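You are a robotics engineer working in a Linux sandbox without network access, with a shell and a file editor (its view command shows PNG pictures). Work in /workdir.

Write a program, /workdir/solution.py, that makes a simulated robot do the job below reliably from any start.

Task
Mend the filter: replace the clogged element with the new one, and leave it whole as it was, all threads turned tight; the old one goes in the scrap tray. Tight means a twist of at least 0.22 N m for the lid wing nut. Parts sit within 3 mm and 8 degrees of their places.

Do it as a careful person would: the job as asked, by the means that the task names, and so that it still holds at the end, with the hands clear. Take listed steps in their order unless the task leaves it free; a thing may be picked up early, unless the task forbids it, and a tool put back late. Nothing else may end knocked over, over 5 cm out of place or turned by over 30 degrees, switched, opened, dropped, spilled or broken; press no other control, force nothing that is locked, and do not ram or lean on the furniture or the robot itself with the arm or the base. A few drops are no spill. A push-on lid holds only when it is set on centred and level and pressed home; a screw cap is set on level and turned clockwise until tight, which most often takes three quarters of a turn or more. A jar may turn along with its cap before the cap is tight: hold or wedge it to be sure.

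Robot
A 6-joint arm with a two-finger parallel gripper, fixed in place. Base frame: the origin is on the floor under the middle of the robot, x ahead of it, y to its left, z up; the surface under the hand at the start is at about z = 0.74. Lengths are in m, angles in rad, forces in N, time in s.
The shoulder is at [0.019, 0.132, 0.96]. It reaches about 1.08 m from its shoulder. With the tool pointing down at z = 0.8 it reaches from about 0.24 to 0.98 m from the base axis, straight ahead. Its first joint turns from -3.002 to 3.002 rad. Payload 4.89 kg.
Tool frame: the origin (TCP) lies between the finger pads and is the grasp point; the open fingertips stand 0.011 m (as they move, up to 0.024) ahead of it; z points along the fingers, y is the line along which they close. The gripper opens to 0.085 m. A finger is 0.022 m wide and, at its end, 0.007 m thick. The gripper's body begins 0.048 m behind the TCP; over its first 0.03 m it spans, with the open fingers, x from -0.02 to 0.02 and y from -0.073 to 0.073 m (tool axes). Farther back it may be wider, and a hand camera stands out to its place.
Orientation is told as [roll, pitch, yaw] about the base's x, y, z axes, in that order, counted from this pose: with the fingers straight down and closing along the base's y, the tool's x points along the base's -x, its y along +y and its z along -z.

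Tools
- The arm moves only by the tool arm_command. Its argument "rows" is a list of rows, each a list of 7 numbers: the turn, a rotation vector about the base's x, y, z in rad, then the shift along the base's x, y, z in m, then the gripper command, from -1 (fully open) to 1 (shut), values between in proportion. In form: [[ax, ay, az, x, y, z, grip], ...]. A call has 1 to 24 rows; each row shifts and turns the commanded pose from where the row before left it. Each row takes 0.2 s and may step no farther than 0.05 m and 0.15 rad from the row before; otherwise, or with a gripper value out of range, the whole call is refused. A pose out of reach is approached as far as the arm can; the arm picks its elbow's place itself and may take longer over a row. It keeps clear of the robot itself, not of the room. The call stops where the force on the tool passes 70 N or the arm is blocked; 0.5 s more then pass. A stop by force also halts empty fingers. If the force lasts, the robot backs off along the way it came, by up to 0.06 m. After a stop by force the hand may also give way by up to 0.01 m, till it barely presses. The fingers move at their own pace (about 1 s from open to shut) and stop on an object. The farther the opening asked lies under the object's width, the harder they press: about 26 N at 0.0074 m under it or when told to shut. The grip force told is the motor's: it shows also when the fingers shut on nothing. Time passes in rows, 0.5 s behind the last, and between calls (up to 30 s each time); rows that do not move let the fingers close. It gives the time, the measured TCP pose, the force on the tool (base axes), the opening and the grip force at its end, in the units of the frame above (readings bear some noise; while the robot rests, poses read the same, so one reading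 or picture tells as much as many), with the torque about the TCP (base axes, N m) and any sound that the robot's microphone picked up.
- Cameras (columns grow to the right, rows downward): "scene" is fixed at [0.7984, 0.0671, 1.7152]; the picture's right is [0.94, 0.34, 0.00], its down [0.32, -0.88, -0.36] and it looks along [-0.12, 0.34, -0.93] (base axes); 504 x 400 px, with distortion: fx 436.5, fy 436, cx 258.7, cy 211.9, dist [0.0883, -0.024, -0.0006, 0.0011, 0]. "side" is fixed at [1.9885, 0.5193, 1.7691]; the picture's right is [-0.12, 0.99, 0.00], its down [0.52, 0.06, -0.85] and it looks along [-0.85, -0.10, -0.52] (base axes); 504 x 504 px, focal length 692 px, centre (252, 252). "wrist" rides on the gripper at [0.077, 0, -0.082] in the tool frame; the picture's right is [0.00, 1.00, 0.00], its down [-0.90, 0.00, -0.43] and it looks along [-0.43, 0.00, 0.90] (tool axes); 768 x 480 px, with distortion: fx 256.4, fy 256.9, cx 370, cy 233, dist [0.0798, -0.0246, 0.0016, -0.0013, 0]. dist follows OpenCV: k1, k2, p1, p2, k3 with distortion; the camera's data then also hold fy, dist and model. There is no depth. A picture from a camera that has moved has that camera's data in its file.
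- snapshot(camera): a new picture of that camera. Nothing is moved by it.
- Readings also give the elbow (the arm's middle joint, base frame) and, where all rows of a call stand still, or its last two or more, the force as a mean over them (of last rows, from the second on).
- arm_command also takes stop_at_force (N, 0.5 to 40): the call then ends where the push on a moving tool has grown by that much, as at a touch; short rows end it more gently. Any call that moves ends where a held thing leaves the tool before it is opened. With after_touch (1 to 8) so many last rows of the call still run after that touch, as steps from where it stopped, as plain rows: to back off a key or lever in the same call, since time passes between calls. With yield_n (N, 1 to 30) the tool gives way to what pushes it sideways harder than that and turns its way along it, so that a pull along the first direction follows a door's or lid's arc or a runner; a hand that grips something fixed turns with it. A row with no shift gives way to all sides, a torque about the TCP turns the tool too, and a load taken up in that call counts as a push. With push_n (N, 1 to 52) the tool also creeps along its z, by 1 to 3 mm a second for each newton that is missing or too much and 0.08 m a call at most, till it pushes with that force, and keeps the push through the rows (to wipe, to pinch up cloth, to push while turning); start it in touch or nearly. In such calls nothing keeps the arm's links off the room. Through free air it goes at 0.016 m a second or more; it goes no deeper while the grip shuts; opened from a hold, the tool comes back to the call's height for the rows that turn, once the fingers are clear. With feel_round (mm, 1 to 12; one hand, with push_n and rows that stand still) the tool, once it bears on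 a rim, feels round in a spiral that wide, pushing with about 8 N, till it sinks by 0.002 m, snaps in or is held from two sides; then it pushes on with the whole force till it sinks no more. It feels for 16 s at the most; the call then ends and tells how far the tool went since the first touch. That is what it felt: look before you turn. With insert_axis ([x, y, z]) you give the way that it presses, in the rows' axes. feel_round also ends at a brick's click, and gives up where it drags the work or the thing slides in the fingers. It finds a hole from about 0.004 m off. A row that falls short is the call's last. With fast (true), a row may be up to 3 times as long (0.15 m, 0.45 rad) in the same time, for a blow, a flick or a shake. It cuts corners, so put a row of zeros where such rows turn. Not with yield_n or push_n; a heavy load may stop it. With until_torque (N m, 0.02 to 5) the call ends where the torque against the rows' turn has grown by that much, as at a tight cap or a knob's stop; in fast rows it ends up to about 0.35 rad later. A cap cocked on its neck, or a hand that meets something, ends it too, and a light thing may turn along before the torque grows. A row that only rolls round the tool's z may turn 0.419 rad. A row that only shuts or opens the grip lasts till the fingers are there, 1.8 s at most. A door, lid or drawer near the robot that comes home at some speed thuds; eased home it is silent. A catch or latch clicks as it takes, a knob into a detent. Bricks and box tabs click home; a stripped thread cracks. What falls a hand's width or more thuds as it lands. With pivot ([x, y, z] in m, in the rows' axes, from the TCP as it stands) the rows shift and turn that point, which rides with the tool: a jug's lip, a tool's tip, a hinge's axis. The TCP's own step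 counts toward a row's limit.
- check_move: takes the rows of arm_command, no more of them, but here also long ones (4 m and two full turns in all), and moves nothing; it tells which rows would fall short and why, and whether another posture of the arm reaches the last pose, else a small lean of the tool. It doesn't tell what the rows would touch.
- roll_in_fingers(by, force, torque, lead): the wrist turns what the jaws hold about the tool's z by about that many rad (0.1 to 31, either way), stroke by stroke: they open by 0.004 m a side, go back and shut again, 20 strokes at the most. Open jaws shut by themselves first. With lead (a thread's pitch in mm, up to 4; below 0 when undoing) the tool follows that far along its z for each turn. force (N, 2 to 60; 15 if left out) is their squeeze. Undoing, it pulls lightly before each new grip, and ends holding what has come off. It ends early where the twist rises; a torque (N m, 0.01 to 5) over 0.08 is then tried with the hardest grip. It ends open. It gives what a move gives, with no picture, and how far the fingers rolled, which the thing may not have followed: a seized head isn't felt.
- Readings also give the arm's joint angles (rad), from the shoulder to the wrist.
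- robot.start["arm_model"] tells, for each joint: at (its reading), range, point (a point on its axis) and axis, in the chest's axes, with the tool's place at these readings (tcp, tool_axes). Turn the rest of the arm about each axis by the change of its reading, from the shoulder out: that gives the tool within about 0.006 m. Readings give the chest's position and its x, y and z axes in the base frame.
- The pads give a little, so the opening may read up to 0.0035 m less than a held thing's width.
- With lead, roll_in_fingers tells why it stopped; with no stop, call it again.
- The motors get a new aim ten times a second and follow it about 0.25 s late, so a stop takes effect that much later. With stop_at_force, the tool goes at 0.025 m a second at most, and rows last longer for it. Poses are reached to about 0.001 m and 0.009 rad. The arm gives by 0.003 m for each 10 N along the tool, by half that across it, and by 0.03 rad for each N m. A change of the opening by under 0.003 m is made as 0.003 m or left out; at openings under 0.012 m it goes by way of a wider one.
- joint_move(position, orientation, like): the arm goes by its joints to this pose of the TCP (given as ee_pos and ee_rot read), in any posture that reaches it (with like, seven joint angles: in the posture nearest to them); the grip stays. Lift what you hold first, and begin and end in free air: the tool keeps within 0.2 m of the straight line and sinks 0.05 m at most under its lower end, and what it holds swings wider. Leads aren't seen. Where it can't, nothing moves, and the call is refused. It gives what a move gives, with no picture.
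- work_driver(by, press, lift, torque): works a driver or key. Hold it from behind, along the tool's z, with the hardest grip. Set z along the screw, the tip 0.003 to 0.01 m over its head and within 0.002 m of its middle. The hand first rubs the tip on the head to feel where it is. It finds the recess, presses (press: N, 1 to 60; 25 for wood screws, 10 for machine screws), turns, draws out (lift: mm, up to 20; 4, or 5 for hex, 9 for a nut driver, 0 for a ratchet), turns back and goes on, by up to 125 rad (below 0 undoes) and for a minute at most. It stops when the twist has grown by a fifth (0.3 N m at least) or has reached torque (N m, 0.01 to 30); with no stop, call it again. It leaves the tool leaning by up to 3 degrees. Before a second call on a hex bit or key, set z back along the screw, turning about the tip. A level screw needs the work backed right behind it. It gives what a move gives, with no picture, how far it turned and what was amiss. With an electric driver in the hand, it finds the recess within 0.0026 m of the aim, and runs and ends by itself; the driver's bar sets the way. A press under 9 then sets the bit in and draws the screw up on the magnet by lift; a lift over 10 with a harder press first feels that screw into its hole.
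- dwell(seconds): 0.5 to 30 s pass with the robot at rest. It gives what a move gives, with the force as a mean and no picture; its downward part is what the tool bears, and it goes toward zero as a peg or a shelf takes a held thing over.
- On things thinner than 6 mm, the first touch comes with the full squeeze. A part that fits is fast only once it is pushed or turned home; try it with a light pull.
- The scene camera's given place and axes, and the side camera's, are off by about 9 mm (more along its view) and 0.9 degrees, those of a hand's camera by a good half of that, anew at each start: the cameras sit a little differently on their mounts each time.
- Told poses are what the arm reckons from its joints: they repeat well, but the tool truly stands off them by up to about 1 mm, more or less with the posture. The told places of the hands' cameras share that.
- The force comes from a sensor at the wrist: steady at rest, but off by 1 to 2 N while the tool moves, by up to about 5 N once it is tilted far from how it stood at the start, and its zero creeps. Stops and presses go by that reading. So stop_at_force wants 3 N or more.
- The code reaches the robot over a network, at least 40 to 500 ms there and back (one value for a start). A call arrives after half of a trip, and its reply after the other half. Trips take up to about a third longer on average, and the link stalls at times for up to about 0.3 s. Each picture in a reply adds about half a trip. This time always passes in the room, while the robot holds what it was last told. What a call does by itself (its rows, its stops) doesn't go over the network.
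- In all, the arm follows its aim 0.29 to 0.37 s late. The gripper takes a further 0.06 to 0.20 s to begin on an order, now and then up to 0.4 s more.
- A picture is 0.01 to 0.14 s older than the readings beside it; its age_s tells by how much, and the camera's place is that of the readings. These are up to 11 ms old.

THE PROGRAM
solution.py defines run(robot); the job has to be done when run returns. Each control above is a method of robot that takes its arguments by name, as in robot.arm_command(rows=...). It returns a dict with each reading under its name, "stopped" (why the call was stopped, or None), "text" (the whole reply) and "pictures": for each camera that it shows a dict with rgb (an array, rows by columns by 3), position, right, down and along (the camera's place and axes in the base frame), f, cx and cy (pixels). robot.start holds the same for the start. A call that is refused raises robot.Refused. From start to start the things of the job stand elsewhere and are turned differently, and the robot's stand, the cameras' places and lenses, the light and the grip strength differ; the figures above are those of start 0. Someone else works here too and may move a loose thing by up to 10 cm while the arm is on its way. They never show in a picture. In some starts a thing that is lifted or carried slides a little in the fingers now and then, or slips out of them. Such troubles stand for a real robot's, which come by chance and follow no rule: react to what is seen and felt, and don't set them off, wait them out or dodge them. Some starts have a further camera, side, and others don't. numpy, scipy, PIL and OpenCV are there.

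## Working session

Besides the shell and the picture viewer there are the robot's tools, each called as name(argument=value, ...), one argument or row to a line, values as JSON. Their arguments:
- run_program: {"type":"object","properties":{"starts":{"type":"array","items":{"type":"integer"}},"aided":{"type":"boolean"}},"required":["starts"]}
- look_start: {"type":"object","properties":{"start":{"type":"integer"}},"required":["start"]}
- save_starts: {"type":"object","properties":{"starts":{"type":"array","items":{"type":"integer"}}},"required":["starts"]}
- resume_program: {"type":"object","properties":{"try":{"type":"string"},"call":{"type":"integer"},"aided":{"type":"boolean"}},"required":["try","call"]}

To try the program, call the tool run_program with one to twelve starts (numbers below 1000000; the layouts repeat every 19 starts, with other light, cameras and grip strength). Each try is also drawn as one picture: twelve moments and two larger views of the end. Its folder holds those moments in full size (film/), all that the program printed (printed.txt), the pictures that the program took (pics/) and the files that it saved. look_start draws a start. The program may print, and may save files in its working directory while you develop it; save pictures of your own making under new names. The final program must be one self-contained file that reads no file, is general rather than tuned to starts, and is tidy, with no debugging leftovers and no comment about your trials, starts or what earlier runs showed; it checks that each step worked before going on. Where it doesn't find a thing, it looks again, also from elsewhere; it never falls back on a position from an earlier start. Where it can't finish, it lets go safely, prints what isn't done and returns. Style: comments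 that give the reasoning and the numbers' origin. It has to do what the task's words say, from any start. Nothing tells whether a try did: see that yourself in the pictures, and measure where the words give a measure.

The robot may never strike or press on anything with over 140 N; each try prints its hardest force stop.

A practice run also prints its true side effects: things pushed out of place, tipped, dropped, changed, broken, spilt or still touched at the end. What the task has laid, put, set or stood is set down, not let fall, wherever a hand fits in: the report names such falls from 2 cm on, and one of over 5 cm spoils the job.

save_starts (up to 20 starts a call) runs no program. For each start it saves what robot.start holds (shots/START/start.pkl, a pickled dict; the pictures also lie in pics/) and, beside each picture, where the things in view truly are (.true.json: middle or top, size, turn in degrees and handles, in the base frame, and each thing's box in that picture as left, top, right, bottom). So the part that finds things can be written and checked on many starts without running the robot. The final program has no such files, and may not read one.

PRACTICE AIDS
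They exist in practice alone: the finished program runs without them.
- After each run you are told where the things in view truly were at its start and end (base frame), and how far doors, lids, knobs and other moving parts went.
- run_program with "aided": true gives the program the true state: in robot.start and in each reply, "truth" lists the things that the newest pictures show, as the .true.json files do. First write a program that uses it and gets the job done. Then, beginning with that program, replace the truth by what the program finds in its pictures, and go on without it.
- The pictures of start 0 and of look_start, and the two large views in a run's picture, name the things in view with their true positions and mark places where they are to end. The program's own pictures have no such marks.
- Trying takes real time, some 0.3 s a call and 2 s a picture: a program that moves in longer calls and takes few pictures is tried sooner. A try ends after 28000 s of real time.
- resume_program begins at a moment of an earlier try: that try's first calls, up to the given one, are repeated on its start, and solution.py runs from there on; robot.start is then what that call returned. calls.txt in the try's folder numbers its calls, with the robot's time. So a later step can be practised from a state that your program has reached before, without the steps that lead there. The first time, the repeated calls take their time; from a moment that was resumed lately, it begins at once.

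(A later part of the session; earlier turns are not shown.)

```bash
cd /workdir && cat src/d_fit.py src/e_paint.py src/f_search.py
```

```text
def contrast_image(view):
    """Brightness and two colour differences, scaled so that exposure doesn't matter."""
    rgb = cv2.GaussianBlur(view.rgb.astype(np.float32), (0, 0), 0.6)
    mix = np.array([[0.3, 0.5, 0.2], [1, -1, 0], [0.4, 0.4, -0.8]], np.float32)
    return rgb @ mix.T / np.float32(np.median(rgb) + 20)


def edge_profiles(view, solids, others, reach):
    """For the solids' visible edge points: how strong an edge the picture has at each offset across.

    Gives the points, each one's change of offset (px) for a metre's motion, the offsets and strengths.
    """
    scale = length(solids[0].frame[:3, 3] - view.eye) / view.focal[0]
    found = [edges(s, 3 * scale, view.eye) for s in solids if s.sharp]
    points, tangents = (np.vstack(x) for x in zip(*found))
    seen = view.sees(points, list(solids) + list(others), margin=3)
    points, tangents = points[seen], tangents[seen]
    offsets = np.arange(-reach, reach + 0.1, 0.5)
    if not len(points):
        return points, points, offsets, np.zeros((0, len(offsets)))
    uv = view.project(points)
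    motion = np.stack([(view.project(points + 1e-4 * axis) - uv) / 1e-4 for axis in (X, Y, Z)], -1)
    along = unit(np.einsum('nij,nj->ni', motion, tangents))
    across = along[:, ::-1] * (1, -1)
    if not hasattr(view, 'contrast'):
        view.contrast = contrast_image(view)
    line = uv[:, None] + across[:, None] * np.arange(-reach - 0.5, reach + 0.6, 0.5)[:, None]
    values = sum(sample(view.contrast, line + k * along[:, None]) for k in (-1.2, 0, 1.2)) / 3
    return points, np.einsum('ni,nij->nj', across, motion), offsets, length(values[:, 2:] - values[:, :-2])


def fit_edges(shape, T, views, others, slack, axes=np.eye(3), reach=6):
    """Moves a shape from the pose T till its edges lie on those in the pictures.

    slack is how far it may be off: three shifts (m) and three turns (rad), along the given axes.
    Gives the pose and the share of its visible edges that the pictures bear out.
    """
    slack, origin, total = np.array(slack, float), T[:3, 3], np.zeros(6)
    for spreads in ((reach / 2, reach / 3), (reach / 4, 1.2), (1.0, 0.7)):
        rows, peaks, places = [], [], []
        for view in views:
            points, push, offsets, strength = edge_profiles(view, placed(T, shape), others, reach)
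            rows.append(np.c_[push @ axes, np.cross(points - origin, push) @ axes])
            # Each ridge of a profile is a candidate, placed by a parabola through its three samples.
            left, middle, right = strength[:, :-2], strength[:, 1:-1], strength[:, 2:]
            ridge = (middle > left) & (middle >= right)
            peaks.append(ridge * middle ** 2 / (middle ** 2 + EDGE_STEP ** 2))
            places.append(offsets[1:-1] + ridge * 0.25 * (right - left) / (abs(2 * middle - left - right) + 1e-9))
        J, peaks, places = np.vstack(rows), np.vstack(peaks), np.vstack(places)
        if len(J) < 10:
            return T, 0.0
        step = np.zeros(6)
        for spread in np.repeat(spreads, 4):
            weight = peaks * np.exp(-0.5 * ((places - (J @ step)[:, None]) / spread) ** 2)
            support = weight.max(1)
            weight /= weight.sum(1, keepdims=True) + 0.3
            # Neighbouring points share their errors, so about eight count as one.
            trust = weight.sum(1) / (8 * spread ** 2)
            pull = (weight * places).sum(1) / (8 * spread ** 2)
            step = np.linalg.solve(J.T * trust @ J + np.diag(slack ** -2), J.T @ pull - total / slack ** 2)
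        total += step
        T = shifted(turned(T, axes @ step[3:], origin), axes @ step[:3])
        origin = origin + axes @ step[:3]
    return T, float(support.mean())


EDGE_STEP = 0.06


def ramp(x, low, high):
    return np.clip((x - low) / (high - low), 0, 1)


def paint_maps(view):
    """How much each pixel looks like each paint, from 0 to 1.

    Colours are log ratios counted from the brown of bench and floor, which takes out the light's
    colour and strength. From there green lies at a = -0.4, red at a = +0.55, yellow at b = -0.75,
    bare steel at a = -0.17, b = +0.17, and the clogged pleats at a quarter of the brightness.
    """
    if not hasattr(view, 'paints'):
        r, g, b = np.moveaxis(np.log(cv2.GaussianBlur(view.rgb.astype(np.float32), (0, 0), 0.8) + 6), -1, 0)
        a, b, light = r - g, b - g, (r + g + b) / 3
        brown = (abs(a - 0.2) < 0.15) & (abs(b + 0.25) < 0.2) & (light > np.median(light) - 0.5)
        a, b, light = (x - np.median(x[brown] if brown.any() else x) for x in (a, b, light))
        green = ramp(-a, 0.15, 0.28) * ramp(-a - b, 0.12, 0.25)
        view.paints = {
            'green': green,
            'red': ramp(a + b, 0.25, 0.45) * ramp(light, -1.5, -1.1),
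            'yellow': ramp(-b, 0.25, 0.45) * (1 - green),
            'steel': ramp(b - a, 0.10, 0.25) * ramp(b, 0.04, 0.12) * (1 - green),
            'dark': ramp(-light, 0.7, 1.05) * (1 - green),
            'glare': ramp(view.rgb.min(-1).astype(np.float32), 225, 245)}
    return view.paints


def plane_grid(centre, radius, cell, z):
    steps = np.arange(-radius, radius + cell / 2, cell)
    x, y = np.meshgrid(centre[0] + steps, centre[1] + steps)
    return np.stack([x, y, np.full_like(x, z)], -1)


def seen_cells(view, grid, solids=()):
    return view.sees(grid.reshape(-1, 3), solids, margin=4).reshape(grid.shape[:2])


class Bench:
    """A map of the bench top: how far each place is from the edge, and from things or glare.

    The floor beside the bench has the same colour, so colour only tells where nothing stands. That
    a cell is on the bench at all is told by its grain looking the same from several places.
    """
    CELL, RADIUS = 2.5 * MM, 0.5

    def __init__(self, views, centre, z):
        self.z, self.grid = z, plane_grid(centre, self.RADIUS, self.CELL, z)
        grains, plain, glare = [], False, 0
        for view in views:
            uv, seen = view.project(self.grid), seen_cells(view, self.grid)
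            brown = seen & (sample(sum(paint_maps(view).values()), uv) < 0.5)
            light = sample(np.log(cv2.GaussianBlur(view.rgb.mean(-1, dtype=np.float32), (0, 0), 0.7) + 6), uv)
            grain = ndimage.gaussian_filter(light, 0.6) - ndimage.gaussian_filter(light, 1.5)
            # Only the sign counts, so that one strong edge can't outvote the grain.
            grains.append(np.sign(grain) * ndimage.binary_erosion(brown, iterations=2))
            plain, glare = plain | brown, glare + seen * sample(paint_maps(view)['glare'], uv)
        power = sum(g * g for g in grains)
        alike, most = (ndimage.gaussian_filter(x ** 2 - power, 6) for x in (sum(grains), sum(map(abs, grains))))
        alike /= most + 2
        patches, _ = ndimage.label(ndimage.binary_opening(plain & (alike > 0.13), iterations=5))
        largest = patches == np.bincount(patches[patches > 0], minlength=2).argmax()
        top = np.zeros(plain.shape, np.uint8)
        if largest.any():
            cv2.fillConvexPoly(top, cv2.convexHull(np.argwhere(largest)[:, ::-1].astype(np.int32)), 1)
        # The smoothing lets the bench seem up to 15 mm larger than it is.
        self.inland = ndimage.distance_transform_edt(np.pad(top, 1))[1:-1, 1:-1] * self.CELL - 15 * MM
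        taken = ndimage.binary_opening(~plain | (alike < 0.06) | (glare > 0.3 * len(views)))
        self.room = ndimage.distance_transform_edt(~taken) * self.CELL

    def at(self, layer, points):
        cells = (np.asarray(points)[..., 1::-1] - self.grid[0, 0, 1::-1]) / self.CELL
        return ndimage.map_coordinates(layer, cells.reshape(-1, 2).T, order=1).reshape(cells.shape[:-1])


def find_leaflet(cloud, centre, z):
    """The leaflet, which leans on its stand behind the filter, as solids; none if there isn't one.

    Its print gives most of the cloud's points above the bench, all in one steep plane. The sheet is
    A3 (420 by 297 mm); where its ends weren't seen, it is taken to reach as far as it could.
    """
    points = cloud[(cloud[:, 2] > z + 0.02) & (length(cloud - centre) < 0.65)]
    on = np.zeros(len(points), bool)
    for trio in np.random.default_rng(0).integers(max(len(points), 1), size=(400 * (len(points) > 30), 3)):
        a, b, c = points[trio]
        normal = unit(np.cross(b - a, c - a))
        near = abs((points - a) @ normal) < 3 * MM
        if 0.1 < abs(normal[2]) < 0.8 and near.sum() > on.sum():
            on = near
    if on.sum() < 30:
        return []
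    middle = points[on].mean(0)
    normal = np.linalg.svd(points[on] - middle, full_matrices=False)[2][2]
    normal *= np.sign(normal[2])
    right = unit(np.cross(Z, normal))
    up = np.cross(normal, right)
    sheet = pose(middle - up * (middle[2] - z) / up[2])
    sheet[:3, :3] = np.c_[right, up, normal]
    low, high = np.percentile((points[on] - middle) @ right, (1, 99)) / MM
    span = (min(low - 15, high - 410), max(high + 15, low + 410))
    foot = pose(sheet[:3, 3], heading(right) * Z)
    return (placed(sheet, [box(span, (0, 300), (-12, 0), sharp=False)])
            + placed(foot, [box(span, (0, 195), (0, 20), sharp=False), box(span, (120, 195), (0, 220), sharp=False)]))


# ----------------------------------------------------------------------------- finding things

class Hold(NamedTuple):
    """A way to take a part: the pads close across its axis."""
    width: float
    height: float       # where on the axis
    depth: float        # how far the fingertips reach past that point
    spin: float = 0     # the hand's yaw in the part's frame; at 0 it closes along the part's y


class Kind(NamedTuple):
    """A kind of part. Its origin is the middle of its underside, z its axis."""
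    name: str
    shape: list
    height: float
    radius: float       # half its greatest width
    period: float       # it looks the same after this turn about its axis; 0 if it is round
    side: float = 0     # the height of its axis when it lies on its side; 0 if it can't
    draw: float = 0     # how far it has to be lifted to be out of its seat
    play: float = 0     # how far it can be off its seat's middle
    holds: tuple = ()   # the first is the one it is fitted with

    def middle(self, T):
        return carry(T, Z * self.height / 2)

    def spins(self):
        """Turns from which to begin a fit, since one that begins 4 mm off at the rim may stick."""
        return np.array([0, 1, -1]) * 4.5 * MM / self.radius if self.period else [0]

    def rests(self):
        """Its poses at rest, in a frame on the support under its middle."""
        poses = [pose(turn=a * Z) for a in np.arange(0, self.period or 0.1, PI / 12)]
        if self.side:
            lying = pose(self.side * Z, PI / 2 * X) @ pose(-self.height / 2 * Z)
            poses += [pose(turn=a * Z) @ lying for a in np.arange(0, 2 * PI, PI / 12)]
        return poses


def pixel_grid(low, high, stride):
    return np.stack(np.meshgrid(*(np.arange(a, b, stride) for a, b in zip(low, high))), -1).astype(float)


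def clue_maps(view, shape, others):
    """The picture's maps of a shape's paints, less what the hand and known things account for."""
    paints = {s.paint for s in shape} - {'any'}
    known = view.hand + list(others)
    uv = pixel_grid((0.5, 0.5), view.size, 2)
    _, index = cast(known, view.eye, view.rays(uv.reshape(-1, 2)))
    alike = np.array([s.paint in paints | {'any', ''} for s in known] + [False])[index].reshape(uv.shape[:2])
    free = ~cv2.resize(ndimage.binary_dilation(alike).astype(np.uint8), tuple(view.size)).astype(bool)
    return {paint: paint_maps(view)[paint] * free for paint in paints}, free


def match(view, clues, solids, play=0):
    """How well the solids' paints agree with the picture, at the best shift of up to play metres.

    The score is the mean of the right paint inside their outline, less that in a band around it.
    Gives the score and the pixel shift.
    """
    corners = view.project(skin(solids, 1.0))
    extent = np.ptp(corners, axis=0).max()
    if extent > 900 or not view.inside(corners.mean(0)):
        return -1, np.zeros(2)
    stride = max(1.0, extent / 50)
    band = max(2, round(0.1 * extent / stride))
    low, high = corners.min(0) - band * stride, corners.max(0) + band * stride
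    uv = pixel_grid(low, high, stride)
    index = cast(solids + view.hand, view.eye, view.rays(uv.reshape(-1, 2)))[1].reshape(uv.shape[:2])
    painted = np.array([s.paint for s in solids] + ['any'] * (len(view.hand) + 1))[index]
    around = ndimage.binary_dilation((index >= 0) & (index < len(solids)), iterations=band) & (index < 0)
    cells = int(play * view.focal[0] / length(solids[0].frame[:3, 3] - view.eye) / stride)
    wide = uv[0, 0] + stride * (pixel_grid((0, 0), np.add(uv.shape[1::-1], 2 * cells), 1) - cells)
    score = 0
    for paint, clue in clues.items():
        weights = (painted == paint) / ((painted != 'any').sum() + 1) - around / (around.sum() + 1)
        seen = sample(clue, wide) * view.inside(wide)
        score = score + cv2.matchTemplate(seen.astype(np.float32), weights.astype(np.float32), cv2.TM_CCORR)
    _, best, _, at = cv2.minMaxLoc(score)
    return best, (np.array(at) - cells) * stride


RESTING = (10 * MM, 10 * MM, 0.3 * MM, 0.002, 0.002, 0.3)


def blobs(views, clues, paint, size, centre, radius, z):
    """The middles of the clearest spots of a paint, about size in radius, on the level z."""
    cell = max(size / 6, 2 * MM)
    grid = plane_grid(centre, radius + size, cell, z)
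    sums, counts = 0, 0.5
    for view, (maps, free) in zip(views, clues):
        uv = view.project(grid)
        seen = view.inside(uv) * sample(free.astype(np.float32), uv)
        sums, counts = sums + seen * sample(maps[paint], uv), counts + seen
    spot = np.subtract(*(ndimage.gaussian_filter(sums / counts, s * size / cell) for s in (0.4, 1.1)))
    peaks = (spot == ndimage.maximum_filter(spot, int(size / cell) | 1)) & (spot > 0.02)
    peaks &= length(grid[..., :2] - centre[:2]) < radius
    return grid[peaks][np.argsort(-spot[peaks])[:6]]


def search(kind, views, others, centre, radius, z):
    """Poses in which the pictures show a part resting at the height z near centre, the best first.

    Each comes with its colour score and the share of its edges that are borne out.
    """
    size = max(kind.radius, kind.height / 2)
    clues = [clue_maps(view, kind.shape, others) for view in views]
    seeds = []
    for paint in sorted(clues[0][0]):
        level = max((s for s in kind.shape if s.paint == paint), key=lambda s: s.half.prod()).frame[2, 3]
        for seed in blobs(views, clues, paint, kind.radius, centre, radius, z + level):
            if all(length((seed - other)[:2]) > kind.radius for other, _ in seeds):
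                seeds.append((seed, paint))
    guesses = []
    for seed, paint in seeds:
        # The picture that shows the spot most plainly proposes the pose.
        patch = plane_grid(seed, kind.radius / 2, kind.radius / 8, seed[2])
        plain = [(view.inside(view.project(patch)) * sample(maps[paint], view.project(patch))).mean()
                 * view.inside(view.project(seed), 40) / length(view.eye - seed) ** 0.5
                 for view, (maps, _) in zip(views, clues)]
        view, maps, tries = views[np.argmax(plain)], clues[np.argmax(plain)][0], []
        for rest in kind.rests():
            T = pose((*seed[:2], z)) @ rest
            score, shift = match(view, maps, placed(T, kind.shape), size)
            middle = kind.middle(T)
            ray = view.rays(view.project(middle) + shift)[0]
            tries.append((score, shifted(T, view.eye + ray * (middle[2] - view.eye[2]) / ray[2] - middle)))
        tries.sort(key=lambda t: -t[0])
        guesses += [t for t in tries if upright(t[1])][:1] + [t for t in tries if not upright(t[1])][:2]

    def judge(T):
        good = [k for k, view in enumerate(views) if view.sees(kind.middle(T)[None], others, 10)[0]]
        scores = [match(views[k], clues[k][0], placed(T, kind.shape), size / 8)[0] for k in good]
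        return sum(scores) / max(len(good), 1), [views[k] for k in good]

    found = []
    for T in sorted((T for score, T in guesses if score > 0.1), key=lambda T: -judge(T)[0])[:5]:
        if judge(T)[1]:
            T, support = fit_edges(kind.shape, T, judge(T)[1], others, RESTING)
            found.append((T, judge(T)[0], support))
    return sorted(found, key=lambda f: -f[1] - f[2])


def upright(T):
    return T[2, 2] > np.cos(0.3)


def stack(*layers):
    return [s for T, shape in layers for s in placed(T, shape)]


# Seats, in the housing's frame; the spring's is in the element's.
STUDS = [pose((58 * MM * i, 0, 136 * MM)) for i in BOTH]
LID_SEAT, ELEMENT_SEAT, SPRING_SEAT = pose(100 * MM * Z), pose(12 * MM * Z), pose(108 * MM * Z)
TRAY_FLOOR = pose(4 * MM * Z)

# The holds keep the fingertips 1.5 mm or more above what the part stands on, or above the bowl's rim.
# A wing nut is held by its hub with the wings between the pads; lying on its side, by the wings' tips.
KINDS = dict(
    closed=Kind('filter', HOUSING + placed(LID_SEAT, LID), 158 * MM, 70 * MM, PI),
    housing=Kind('housing', HOUSING, 150 * MM, 70 * MM, PI),
    tray=Kind('scrap tray', TRAY, 35 * MM, 75 * MM, PI),
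    lid=Kind('lid', LID, 58 * MM, 69 * MM, PI, 0, 51 * MM, 1 * MM, (Hold(68 * MM, 22 * MM, 12.4 * MM),)),
    nut=Kind('wing nut', NUT, 21 * MM, 20 * MM, PI, 8.3 * MM, 15 * MM, 0.05 * MM,
             (Hold(16.5 * MM, 10 * MM, 8 * MM), Hold(39 * MM, 16 * MM, 7 * MM, PI / 2))),
    spring=Kind('spring', SPRING, 13 * MM, 10.5 * MM, 0, 10.5 * MM, 4 * MM, 2 * MM,
                (Hold(21 * MM, 10 * MM, 8.3 * MM),)),
    old=Kind('clogged element', element('dark', 'any'), 112 * MM, 24.6 * MM, 0, 24.6 * MM, 88 * MM, 2 * MM,
             (Hold(49.3 * MM, 102 * MM, 10 * MM),)))
KINDS['new'] = KINDS['old']._replace(name='new element', shape=element('yellow', 'steel'))
```

```bash
cd /workdir && cat src/g_arm.py src/h_scene.py
```

```text
# ----------------------------------------------------------------------------- the arm

DOWN = pose(turn=PI * Y)    # the tool's axes with the fingers straight down, at yaw 0
STILL = np.zeros(6)
BRISK, GUARDED, CREEP = 35 * MM, 20 * MM, 2 * MM    # steps of a row: in free air, near things, at a touch


class Setback(Exception):
    """An attempt has failed. After a fresh look it can be made again."""


class Unfinished(Exception):
    """The job can't go on."""


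def tool_pose(at, yaw, lean=(0, 0, 0)):
    return pose(at, lean) @ pose(turn=yaw * Z) @ DOWN


def lean_and_yaw(T):
    lean = unit(np.cross(-Z, T[:3, 2])) * np.arccos(np.clip(-T[2, 2], -1, 1))
    return lean, heading((pose(turn=-lean) @ T @ DOWN)[:3, 0])


def line(A, B, pace, roll=0.0):
    """Tool poses from A to B, one for each row. Of the ways round it takes the one nearest to roll."""
    (lean_a, yaw_a), (lean_b, yaw_b) = lean_and_yaw(A), lean_and_yaw(B)
    shift, lean, roll = B[:3, 3] - A[:3, 3], lean_b - lean_a, roll + wrap(yaw_b - yaw_a - roll)
    rows = int(max(length(shift) / pace, (abs(roll) + length(lean)) / 0.14)) + 1    # a row may turn 0.15 rad
    return [tool_pose(A[:3, 3] + t * shift, yaw_a + t * roll, lean_a + t * lean) for t in np.linspace(0, 1, rows + 1)]


class Linkage:
    """The arm's six joints, to tell beforehand what it can reach and where its links will be."""

    def __init__(self, start):
        model, chest = start['arm_model'], pose(start['chest position'])
        chest[:3, :3] = np.transpose(start['chest axes'])
        self.real = [i for i, (low, high) in enumerate(model['range']) if high > low]
        self.home, self.range = np.array(model['at'])[self.real], np.array(model['range'])[self.real]
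        self.points = carry(chest, model['point'])[self.real]
        self.axes = unit(np.array(model['axis'])[self.real] @ chest[:3, :3].T)
        self.tool = chest @ pose(model['tcp'], Rotation.from_matrix(np.transpose(model['tool_axes'])).as_rotvec())
        # Rows of spheres stand for the links. The upper arm's housings are 0.12 m thick, the other
        # links 0.09 m; 0.01 m more allows for the model's own error.
        shoulder, elbow, wrist, middle, last = self.points[1:]
        upper = elbow + self.axes[1] * ((shoulder - elbow) @ self.axes[1])
        centre = middle + self.axes[4] * ((last - middle) @ self.axes[4])
        links = [(1, shoulder, upper, 0.07), (2, elbow, wrist, 0.055), (3, wrist, middle, 0.055),
                 (4, middle, centre, 0.055), (5, centre, last, 0.055)]
        self.links = [(joint, np.linspace(a, b, 12), radius) for joint, a, b, radius in links]

    def motions(self, joints):
        """For each posture and each joint, how the link behind it has moved since the start."""
        T, motions = np.eye(4), []
        for point, axis, turn in zip(self.points, self.axes, (joints - self.home).T):
            step = np.tile(np.eye(4), (len(joints), 1, 1))
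            step[:, :3, :3] = Rotation.from_rotvec(np.outer(turn, axis)).as_matrix()
            step[:, :3, 3] = point - step[:, :3, :3] @ point
            T = T @ step
            motions.append(T)
        return np.stack(motions, 1)

    def spheres(self, joints):
        motions = self.motions(joints)
        return np.vstack([np.c_[carry(m[joint], points), np.full(len(points), radius)]
                          for m in motions for joint, points, radius in self.links])

    def solve(self, goals, joints=None, spare=0.12):
        """The joints for each tool pose, and whether it is reached with spare rad left at each joint.

        Without joints to begin from, the posture is that of the start, swung round to the goal.
        """
        goals, free = np.array(goals), joints is None
        if free:
            joints = np.tile(self.home, (len(goals), 1))
            swing = wrap(heading((goals[:, :3, 3] - self.points[0]).T) - heading(self.tool[:3, 3] - self.points[0]))
            joints[:, 0] += swing
            joints[:, 5] += swing + lean_and_yaw(self.tool)[1] - np.array([lean_and_yaw(T)[1] for T in goals])
        for _ in range(14):
            motions = self.motions(joints)
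            tool = motions[:, -1] @ self.tool
            axes, points = (np.einsum('njab,jb->nja', motions[..., :3, :3], v) for v in (self.axes, self.points))
            J = np.concatenate([np.cross(axes, tool[:, None, :3, 3] - points - motions[..., :3, 3]), axes], -1)
            turn = Rotation.from_matrix(goals[:, :3, :3] @ tool[:, :3, :3].transpose(0, 2, 1)).as_rotvec()
            miss = np.c_[goals[:, :3, 3] - tool[:, :3, 3], turn]
            step = np.linalg.solve(J @ J.transpose(0, 2, 1) + 1e-4 * np.eye(6), J @ miss[..., None])[..., 0]
            joints = joints + step / np.maximum(1, abs(step).max(1, keepdims=True) / 0.4)
        if free:
            joints[:, 5] = wrap(joints[:, 5])
        inside = ((joints > self.range[:, 0] + spare) & (joints < self.range[:, 1] - spare)).all(1)
        # With the elbow or the wrist nearly straight, the arm follows its aim badly.
        bent = (joints[:, 2] > 3 * spare) & (np.sin(joints[:, 4]) > 3 * spare)
        return joints, (length(miss) < 1 * MM) & inside & bent


class Arm:
    """The robot's controls. Each move is reckoned from the measured pose, so errors don't add up."""

    def __init__(self, robot):
        self.robot, self.reading, self.linkage = robot, robot.start, Linkage(robot.start)
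        self.opening = self.width       # the opening asked for, 0 to squeeze
        self.held_width = 0
        self.mount = np.eye(4)

    @property
    def T(self):
        return pose(self.reading['ee_pos'], Rotation.from_euler('xyz', self.reading['ee_rot']).as_rotvec()) @ DOWN

    @property
    def joints(self):
        return np.array(self.reading['joint angles'])[self.linkage.real]

    @property
    def width(self):
        return self.reading['width']

    @property
    def lift_force(self):
        return self.reading['contact_force'][2]

    @property
    def twist(self):
        """The torque with which a held thing resists a clockwise turn."""
        return self.reading['moment'][2]

    def view(self, picture, mount=None):
        return View(picture, mount, placed(self.T, fingers(self.width) + knuckles(self.width)))

    def look(self):
        return self.view(self.robot.snapshot(camera='wrist')['pictures']['wrist'], self.mount)

    def send(self, steps, **options):
        """Runs rows of a turn and a shift each. Tells whether the stop set by the options ended them."""
        grip = np.clip(1 - 2 * self.opening / 0.085, -1, 1)
        for first in range(0, len(steps), 24):
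            rows = [np.append(step, grip).tolist() for step in steps[first:first + 24]]
            self.reading = self.robot.arm_command(rows=rows, **options)
            stopped = self.reading['stopped']
            if self.held_width and (self.width < 0.7 * self.held_width or 'left the tool' in (stopped or '')):
                self.held_width = 0
                raise Setback('a part slipped out of the fingers')
            if stopped and not options:
                raise Setback('the arm was stopped: ' + stopped)
            if stopped:
                return True
        return False

    def follow(self, poses, **options):
        """The last row stands still, so that the reading and a picture find the arm at rest."""
        steps = [np.r_[turn_between(A, B), B[:3, 3] - A[:3, 3]] for A, B in zip(poses, poses[1:])]
        stopped = self.send(steps + [STILL], **options)
        if not stopped and length(self.T[:3, 3] - poses[-1][:3, 3]) > 10 * MM:
            raise Setback('the arm fell short of a pose')
        return stopped

    def go(self, T, pace=BRISK):
        self.follow(line(self.T, T, pace))

    def ease(self, T, force, creep=0.0):
        """Goes to T unless it touches something first, and tells whether it did.

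        The last creep metres go at 10 mm/s: the arm stops 0.3 s late, and each mm of that adds 2.5 N.
        """
        way = self.T[:3, 3] - T[:3, 3]
        near = shifted(T, unit(way) * min(creep, length(way)))
        return self.follow(line(self.T, near, GUARDED) + line(near, T, CREEP)[1:], stop_at_force=force)

    def rise(self, by):
        """Up or down from the present aim, which keeps whatever strain there is."""
        rows = int(abs(by) / GUARDED) + 1
        self.send([np.r_[0, 0, 0, Z * by / rows]] * rows + [STILL] * 2)

    def rise_to(self, z):
        self.rise(z - self.T[2, 3])

    def roll(self, by, pace=0.4, **options):
        """Turns about the vertical, anticlockwise as seen from above."""
        rows = int(np.ceil(abs(by) / pace))
        return self.send([np.r_[Z * by / max(rows, 1), 0, 0, 0]] * rows, **options)

    def grip(self, opening):
        self.opening, self.held_width = opening, 0
        self.send([STILL])


# ----------------------------------------------------------------------------- what is where

class Part:
    """A thing of the job. If it is on another part or in the hand, it moves with that."""

    def __init__(self, kind):
        self.kind, self.on, self.local = kind, None, np.eye(4)

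    def put(self, T, on=None):
        self.on, self.local = on, T if on is None else inverse(on.T) @ T

    @property
    def T(self):
        return self.local if self.on is None else self.on.T @ self.local

    @property
    def middle(self):
        return self.kind.middle(self.T)


def spheres_of(solids, step, radius):
    points = skin(solids, step)
    return np.c_[points, np.full(len(points), radius)]


def moved_spheres(poses, spheres):
    return np.vstack([np.c_[carry(T, spheres[:, :3]), spheres[:, 3]] for T in poses])


def hand_spheres(width):
    """The hand's surface: the fingers finely, the rest coarsely and with 4 mm to spare."""
    return np.vstack([spheres_of(fingers(width), 6 * MM, 0), spheres_of(knuckles(width) + WRIST, 16 * MM, 4 * MM)])


def gaps(solids, spheres, limit=0.04):
    """Each solid's distance from the nearest of the spheres (x, y, z, radius), up to the limit."""
    found = []
    for s in solids:
        reach = abs(s.frame[:3, :3]) @ s.half + limit
        near = spheres[spheres[:, 2] - spheres[:, 3] < s.frame[2, 3] + reach[2]]
        near = near[(abs(near[:, :3] - s.frame[:3, 3]) < reach + near[:, 3:]).all(1)]
        found.append((distance([s], near[:, :3]) - near[:, 3]).min(initial=limit))
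    return np.array(found + [limit])


def crowding(solids, spheres):
    """0 if the spheres have 15 mm of room all round, more as they have less, endless if they touch."""
    room = gaps(solids, spheres)
    return np.inf if room.min() < 0.5 * MM else (np.maximum(1 - room / (15 * MM), 0) ** 2).sum()


class Scene:
    """What is known of the bench and the things on it. A part that is held or lost isn't listed."""

    def __init__(self):
        self.z, self.parts, self.leaflet = BENCH_HEIGHT, [], []

    def add(self, part, T, on=None):
        self.drop(part)
        self.parts.append(part)
        part.put(T, on)

    def drop(self, part):
        self.parts = [other for other in self.parts if other is not part]

    def solids(self, without=None):
        kept = [part for part in self.parts if part is not without]
        return self.leaflet + [s for part in kept if part.on is None or part.on in kept
                               for s in placed(part.T, part.kind.shape)]

    def whole(self, part):
        """The part's kind, with what sits on it. That has play of its own, so its edges don't count."""
        paints = {s.paint for s in part.kind.shape}
        riders = [s._replace(sharp=False, paint=s.paint if s.paint in paints else 'any')
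                  for other in self.parts if other.on is part for s in placed(other.local, other.kind.shape)]
        return part.kind._replace(shape=part.kind.shape + riders)

    def colour(self, part, T, view):
        shape = self.whole(part).shape
        return match(view, clue_maps(view, shape, self.solids(part))[0], placed(T, shape), 2 * MM)[0]

    def track(self, part, views, spins=None):
        """Whether the pictures show the part within a few mm of its pose; if so, the pose is set right."""
        shape, others = self.whole(part).shape, self.solids(part)
        slack = (part.kind.play,) * 2 + RESTING[2:] if part.on else RESTING
        fits = [fit_edges(shape, turned(part.T, spin * Z, part.middle), views, others, slack)
                for spin in (part.kind.spins() if spins is None else spins)]
        T, support = fit_edges(shape, max(fits, key=lambda fit: fit[1])[0], views, others, slack)
        # A part that is there has a third or more of its edges borne out, bare bench a quarter at most.
        # In a seat too little of it may show to judge its colour.
        there = support > 0.3 and (part.on is not None or support + self.colour(part, T, views[-1]) > 0.65)
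        if there:
            part.put(T, part.on)
        return there

    def candidates(self, part, views, places):
        """Likely poses of a part, the best first. places are (centre, radius, height) to look in."""
        kind, others = self.whole(part), self.solids(part)
        found = [(colour + support, T) for place in places
                 for T, colour, support in search(kind, views, others, *place)
                 if colour + support > 0.8 and distance(others, skin(placed(T, kind.shape), 0.01)).min() > -3 * MM]
        return [T for _, T in sorted(found, key=lambda f: -f[0])]
```

```bash
cd /workdir && cat src/i_handler.py
```

```text
# ----------------------------------------------------------------------------- handling parts

class Grip(NamedTuple):
    tool: np.ndarray    # the tool's pose in the part's frame
    width: float
    opening: float      # of the fingers on the way in and out
    working: bool       # whether the part can be fitted with it


def grips(part):
    """The ways to take a part as it stands or lies, each with its cost.

    The hand may pitch about the line on which it closes, since that leaves the pads flat on the part.
    15 and 30 degrees reach far or hemmed-in parts. 62 degrees suit a lying one: the hand leans 28
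    degrees to take it, which its camera just allows, and 62 degrees the other way to stand it up.
    """
    kind = part.kind
    floor = part.T[2, 3] if upright(part.T) else part.middle[2] - kind.side
    for hold, pitch, play in itertools.product(kind.holds, np.radians((0, 15, -15, 30, -30, 62)), (20 * MM, 9 * MM)):
        tip, working = tip_reach(hold.width), hold is kind.holds[0] and pitch == 0
        corners = np.array([(11 * MM * i, 0, tip) for i in BOTH])
        for spin in np.arange(0, 2 * PI, kind.period or PI / 12) + hold.spin:
            G = pose(hold.height * Z, spin * Z) @ pose(turn=pitch * Y) @ DOWN @ pose((hold.depth - tip) * Z)
            G = shifted(G, Z * max(0, 1.5 * MM - carry(G, corners)[:, 2].min()))
            T = shifted(part.T @ G, Z * max(0, floor + 1.5 * MM - carry(part.T @ G, corners)[:, 2].min()))
            if abs(T[2, 1]) < 0.1 and -T[2, 2] > np.cos(0.6):
                cost = (0 if working else 1.5 + abs(pitch)) + (0.6 if play < 10 * MM else 0)
                yield cost, Grip(inverse(part.T) @ T, hold.width, min(hold.width + play, 0.085), working)


def backed(T, by):
    """The tool's pose drawn back along its own axis."""
    return T @ pose(-by * Z)


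def apart(A, B):
    """How far two poses differ; a turn counts as the way it moves a point 30 mm out."""
    return length(A[:3, 3] - B[:3, 3]) + 30 * MM * length(turn_between(A, B))


class Handler:
    """Finds parts, takes them and puts them down, keeping the hand and the arm clear of the rest."""
    ROOM = 12 * MM      # kept on the way from place to place
    HOVER = 55 * MM     # from this far off, a held part goes in under guard

    def __init__(self, robot):
        self.arm, self.scene = Arm(robot), Scene()
        self.bench = None
        self.held = self.grip = self.vouched = None

    # ------------------------------------------------------------------------- planning

    def load_spheres(self):
        return spheres_of(placed(self.held.local, self.held.kind.shape), 8 * MM, 0) if self.held else np.zeros((0, 4))

    def route(self, goal):
        """The lowest clear way to a tool pose, as three legs: up, across and down. None if there is none."""
        arm, solids = self.arm, self.scene.solids()
        (target,), (reached,) = arm.linkage.solve([goal])
        roll = (target - arm.joints) @ (1, 0, 0, 0, 0, -1)
        spheres = np.vstack([hand_spheres(max(arm.width, arm.opening)), self.load_spheres()])

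        def room(poses, first, last):
            joints, fine = arm.linkage.solve(poses, np.linspace(first, last, len(poses)), spare=0.03)
            swept = np.vstack([moved_spheres(poses, spheres), arm.linkage.spheres(joints)])
            return min(gaps(solids, swept).min(), (swept[:, 2] - swept[:, 3]).min() - self.scene.z) if fine.all() else -1

        if not reached or room([goal], target, target) < 1 * MM:
            return None
        # Where the way begins or ends close to something, it must at least come no closer.
        needs = [min(self.ROOM, room([T], q, q) - 1 * MM) for T, q in ((arm.T, arm.joints), (goal, target))]
        A, B = arm.T, goal
        for z in np.arange(max(A[2, 3], B[2, 3]), self.scene.z + 0.55, 0.02):
            # Far out the arm can't rise much; the way across then slopes.
            higher = [shifted(T, Z * (z - T[2, 3])) for T in (A, B)]
            _, fine = arm.linkage.solve(higher, np.array([arm.joints, target]), spare=0.1)
            A, B = np.where(fine[:, None, None], higher, (A, B))
            if (room(line(A, B, 15 * MM, roll), arm.joints, target) >= self.ROOM
                    and room(line(arm.T, A, 15 * MM), arm.joints, arm.joints) >= needs[0]
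                    and room(line(B, goal, 15 * MM), target, target) >= needs[1]):
                return line(arm.T, A, BRISK), line(A, B, BRISK, roll), line(B, goal, BRISK)

    def travel(self, goals):
        """Goes to the first of the goals to which there is a way."""
        legs = next(filter(None, map(self.route, goals)), None)
        if not legs:
            raise Setback('there is no clear way for the arm')
        for leg in legs:
            # One call for each leg, since the arm cuts the corners within a call.
            if apart(leg[0], leg[-1]) > 1 * MM or len(leg) > 2:
                self.arm.follow(leg)

    def choose(self, options, spheres, solids, wrist=None):
        """Of (cost, result, tool poses) options, the total cost and result of the best that the arm can do.

        spheres gives the hand's spheres for a result. wrist is the wanted angle of the last joint.
        """
        linkage, best = self.arm.linkage, (np.inf, None)
        if not options:
            return best
        poses = np.array([option[2] for option in options])
        joints, reached = (x.reshape(poses.shape[:2] + x.shape[1:]) for x in linkage.solve(poses.reshape(-1, 4, 4)))
        turn = abs(joints[:, 0, 5] - (self.arm.joints[5] / 2 if wrist is None else wrist))
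        stretch = np.maximum(0.9 - joints[:, 0, 2], 0)
        costs = np.array([option[0] for option in options]) + turn * (0.02 if wrist is None else 0.3) + 2 * stretch
        for i in np.argsort(costs):
            if reached[i].all() and costs[i] < best[0]:
                swept = np.vstack([moved_spheres(poses[i], spheres(options[i][1])), linkage.spheres(joints[i])])
                cost = costs[i] + crowding(solids, swept)
                if cost < best[0] and (swept[:, 2] - swept[:, 3]).min() > self.scene.z - 1 * MM:
                    best = cost, options[i][1]
        return best

    def choose_grip(self, part, wrist=None):
        options = [(cost, grip, [backed(part.T @ grip.tool, by) for by in (0, 20 * MM, 50 * MM)])
                   for cost, grip in grips(part)]
        return self.choose(options, lambda grip: hand_spheres(grip.opening), self.scene.solids(), wrist)

    def choose_spin(self, T, spins, solids, load, wrist=None):
        """The best way round for the held part to stand at T, with room to let go, as a cost and a pose."""
        spheres, options = np.vstack([hand_spheres(self.grip.opening), load]), []
        for spin in spins:
            tool = T @ pose(turn=spin * Z) @ inverse(self.held.local)
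            options.append((0, T @ pose(turn=spin * Z), [tool, shifted(tool, self.HOVER * Z), backed(tool, 0.06)]))
        return self.choose(options, lambda _: spheres, solids, wrist)

    def choose_spot(self, barred):
        """Where on the bench to stand the held part: close by, well inland, and with room round it."""
        kind, bench = self.held.kind, self.bench
        solids, load, probe = self.scene.solids() + barred, self.load_spheres(), Part(kind)
        spots = bench.grid[::8, ::8].reshape(-1, 3)
        size = (kind.radius + kind.holds[0].width / 2) / 2
        room = np.minimum(bench.at(bench.room, spots) + 0.01, distance(solids, spots + 0.02 * Z)) - size
        inland = bench.at(bench.inland, spots) - kind.radius
        costs = (2 * length((spots - self.held.middle)[:, :2])
                 + 25 * np.maximum(0.04 - room, 0) + 20 * np.maximum(0.06 - inland, 0))
        best, spot = np.inf, None
        for i in np.argsort(costs):
            if min(room[i], inland[i]) > 5 * MM and costs[i] < best:
                cost, T = self.choose_spin(pose(spots[i]), np.arange(0, 2 * PI, PI / 8), solids, load)
                if not self.grip.working and cost + costs[i] < best:
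                    probe.put(T)
                    cost += self.choose_grip(probe)[0]      # the next grip there should be the working one
                if cost + costs[i] < best:
                    best, spot = cost + costs[i], T
        if spot is None:
            raise Unfinished(f'there is no room for the {kind.name} on the bench')
        return spot

    # ------------------------------------------------------------------------- looking

    def look(self):
        """A picture. If it shows that the held part has slid in the fingers, that is noted."""
        view, part = self.arm.look(), self.held
        if part:
            # The pads leave it free to slide along the tool's x and z and to turn about y and z.
            T, slack = part.T, (3 * MM, 0.5 * MM, 3 * MM, 0.01, 0.08, 0.1)
            for reach in (10, 6):
                T, support = fit_edges(part.kind.shape, T, [view], [], slack, self.arm.T[:3, :3], reach)
            # Fits of a part that sits fast scatter by up to 2 mm and 0.08 rad.
            slid = length(part.kind.middle(T) - part.middle) > 3 * MM or length(T[:3, 2] - part.T[:3, 2]) > 0.12
            if slid and support > 0.4:
                part.put(T, self.arm)
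                self.grip = self.grip._replace(tool=inverse(part.local), working=False)
            view.hand += placed(part.T, part.kind.shape)
        return view

    def look_from(self, point, height, turn, pitch=0.0):
        """A picture from over a point, or from as near as the arm can come. turn counts from the arm's heading."""
        def vantage(up, back):
            at = np.r_[point[:2] - back * unit(point[:2]), self.scene.z + height + up + hanging]
            yaw = self.arm.linkage.solve([tool_pose(at, heading(at))])[0][0, 0] + turn
            return pose(at, yaw * Z) @ pose(turn=pitch * Y) @ DOWN

        hanging = self.held.local[2, 3] if self.held else 0
        offsets = sorted(itertools.product((0, 0.04, 0.08, 0.14, 0.22), (0, 0.05, 0.1, 0.18, 0.3)), key=sum)
        self.travel(itertools.starmap(vantage, offsets))
        return self.look()

    def confirm(self, part, views):
        """Whether a part is where it was thought to be. If not, its pose is new and the hand may have moved."""
        before = part.T
        if part.on and not self.confirm(part.on, views):
            return False
        if self.scene.track(part, views):
            return apart(before, part.T) < 5 * MM
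        if part is not self.vouched:
            self.find(part)
            return False
        return True

    def places(self, part, centre):
        """Where near centre a part may have come to rest, as (centre, radius, height)."""
        return [(centre, 0.17, self.scene.z)]

    def seats(self, part):
        """Seats into which a part may have fallen, as (pose, what that is on)."""
        return []

    def find(self, part):
        """Looks for a part round the place where it was last known, and then in wider rings.

        If it turns out not to have moved, it is vouched for: one poor view of it doesn't count again.
        """
        scene, before, last = self.scene, part.T, part.middle
        rings = [last + r * np.array([np.cos(a), np.sin(a), 0])
                 for r, n in ((0, 1), (0.17, 6), (0.36, 10)) for a in np.arange(n) * 2 * PI / n]
        scene.drop(part)
        for centre in rings:
            if centre is not rings[0] and self.bench.at(self.bench.inland, centre) < 0:
                continue
            views = [self.look_from(centre, 0.21, turn) for turn in (-2, 0, 2)]
            guesses = [(T, None) for T in scene.candidates(part, views, self.places(part, centre))[:3]]
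            for T, on in self.seats(part) + guesses:
                scene.add(part, T, on)
                if scene.track(part, views, np.arange(0, PI, PI / 12) if on and part.kind.side else None):
                    height = part.middle[2] - scene.z + part.kind.height / 2 + 0.07
                    if scene.track(part, [self.look_from(part.middle, height, turn) for turn in (1, -1)]):
                        self.vouched = part if length((before - part.T)[:3, 3]) < 4 * MM else None
                        return
                scene.drop(part)
        raise Unfinished(f'the {part.kind.name} is nowhere to be seen')

    # ------------------------------------------------------------------------- taking and putting

    def clear_of(self, part):
        """How far back from its grip the hand has its fingertips 10 mm clear of the part."""
        outline = carry(inverse(self.grip.tool), skin(part.kind.shape, 0.02))
        return tip_reach(self.grip.opening) - outline[:, 2].min() + 10 * MM

    def reach(self, part, wrist=None):
        """Brings the open fingers round a part.

        Someone may move it at any moment, so it is looked at from above, from close by and once more
        when the fingers are round it, and the approach begins afresh if it has moved.
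        """
        arm = self.arm
        for _ in range(8):
            _, grip = self.choose_grip(part, wrist)
            if grip is None:
                raise Unfinished(f'the hand cannot get at the {part.kind.name} where it is')
            self.grip, arm.opening = grip, grip.opening
            clear = self.clear_of(part)
            self.travel(backed(part.T @ grip.tool, clear + more) for more in (0.05, 0.03, 0.08, 0.01))
            views, hover = [self.look()], arm.T
            if not self.confirm(part, views):
                continue
            if not arm.ease(backed(part.T @ grip.tool, clear), 5):
                views.append(self.look())
                if not (self.confirm(part, views[1:]) and self.confirm(part, views)):
                    continue
                if not arm.ease(part.T @ grip.tool, 4, creep=8 * MM):
                    if part.on or part is self.vouched or self.scene.colour(part, part.T, self.look()) > 0.2:
                        return
            arm.go(hover, GUARDED)
            self.find(part.on or part)
        raise Setback(f'the fingers did not get round the {part.kind.name}')

    def squeeze(self, part):
        self.arm.grip(0)
        self.vouched = None
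        # The pads give, so the opening reads up to 3.5 mm less than the part's width.
        if not -4 * MM < self.arm.width - self.grip.width < 2.5 * MM:
            raise Setback(f'the fingers did not close on the {part.kind.name}')

    def take(self, part):
        """Notes that the gripped part now goes with the hand. The pads have centred it between them."""
        self.scene.drop(part)
        part.put(part.T, self.arm)
        part.local[1, 3] -= (part.local @ self.grip.tool)[1, 3]
        self.held, self.arm.held_width = part, self.arm.width

    def pick(self, part):
        self.reach(part)
        self.squeeze(part)
        seated = part.on
        self.take(part)
        self.arm.go(backed(self.arm.T, part.kind.draw + 0.02 if seated else 0.04), GUARDED)

    def fetch(self, part):
        """Takes a part with its working grip. If it lies or is hard to get at, it is first stood elsewhere."""
        for _ in range(3):
            self.pick(part)
            if self.grip.working:
                return
            self.park()
        raise Setback(f'the {part.kind.name} could not be taken squarely')

    def let_go(self, T, on=None):
        """Leaves the held part at the height and tilt of the pose T, draws back, and sees that it stays."""
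        part, arm = self.held, self.arm
        spin = heading(part.T[:3, 0]) - heading(T[:3, 0])
        self.scene.add(part, shifted(turned(T, spin * Z), (part.T - T)[:3, 3] * (1, 1, 0)), on)
        self.held = self.vouched = None
        arm.grip(self.grip.opening)
        arm.go(backed(arm.T, self.clear_of(part) + 0.04), GUARDED)
        self.confirm(part, [self.look()])

    def over(self, T, height):
        """The tool's pose that has the held part this high over the pose T."""
        return shifted(T, height * Z) @ inverse(self.held.local)

    def set_down(self, T):
        """Stands the held part at T. It is let go only if it is felt to bear on something at that height."""
        self.travel([self.over(T, self.HOVER)])
        self.look()
        touched = self.arm.ease(self.over(T, -6 * MM), 4, creep=16 * MM)
        if touched and self.held.T[2, 3] < T[2, 3] + 8 * MM:
            self.let_go(T)
        else:
            self.arm.go(self.over(T, self.HOVER), GUARDED)
        return self.held is None

    def reserved(self):
        """Solids that stand for room that will be needed later."""
        return []

    def park(self):
        barred = self.reserved()
        for _ in range(4):
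            spot = self.choose_spot(barred)
            if self.set_down(spot):
                return
            barred += placed(spot, [cylinder(30, (0, 25))])
        raise Unfinished(f'the {self.held.kind.name} found no footing on the bench')

    def insert(self, guide, seat, wrist=None):
        """Lowers the held part into a seat, given in the guide's frame, until it is felt to be home."""
        arm, part = self.arm, self.held
        spins = np.arange(0, 2 * PI, PI if part.kind.side == 0 else PI / 12)
        _, T = self.choose_spin(guide.T @ seat, spins, self.scene.solids(), np.zeros((0, 4)), wrist)
        if T is None:
            raise Unfinished(f'the hand has no room to fit the {part.kind.name}')
        seat, draw = inverse(guide.T) @ T, part.kind.draw
        for _ in range(4):
            self.travel(self.over(guide.T @ seat, draw + more) for more in (0.035, 0.05))
            views = [self.look()]
            if self.confirm(guide, views):
                arm.ease(self.over(guide.T @ seat, draw + 0.012), 4)
                views.append(self.look())
                if self.confirm(guide, views[1:]) and self.confirm(guide, views):
                    break
        else:
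            raise Setback(f'the {guide.kind.name} does not keep still')
        if not self.grip.working:
            raise Setback(f'the {part.kind.name} slid in the fingers')
        T = guide.T @ seat
        arm.go(self.over(T, draw + 3 * MM), 2 * CREEP)
        arm.ease(self.over(T, -4 * MM), 4, creep=1)
        if part.T[2, 3] > T[2, 3] + 2 * MM:
            # It bears on a rim: feel round for the opening, then go on down from there.
            arm.send([STILL] * 3, push_n=6, feel_round=3)
            if part.T[2, 3] > T[2, 3] + 2 * MM:
                arm.ease(shifted(arm.T, Z * (T[2, 3] - 4 * MM - part.T[2, 3])), 4, creep=1)
        if abs(part.T[2, 3] - T[2, 3]) > 2 * MM:
            raise Setback(f'the {part.kind.name} did not go home')
        return T
```

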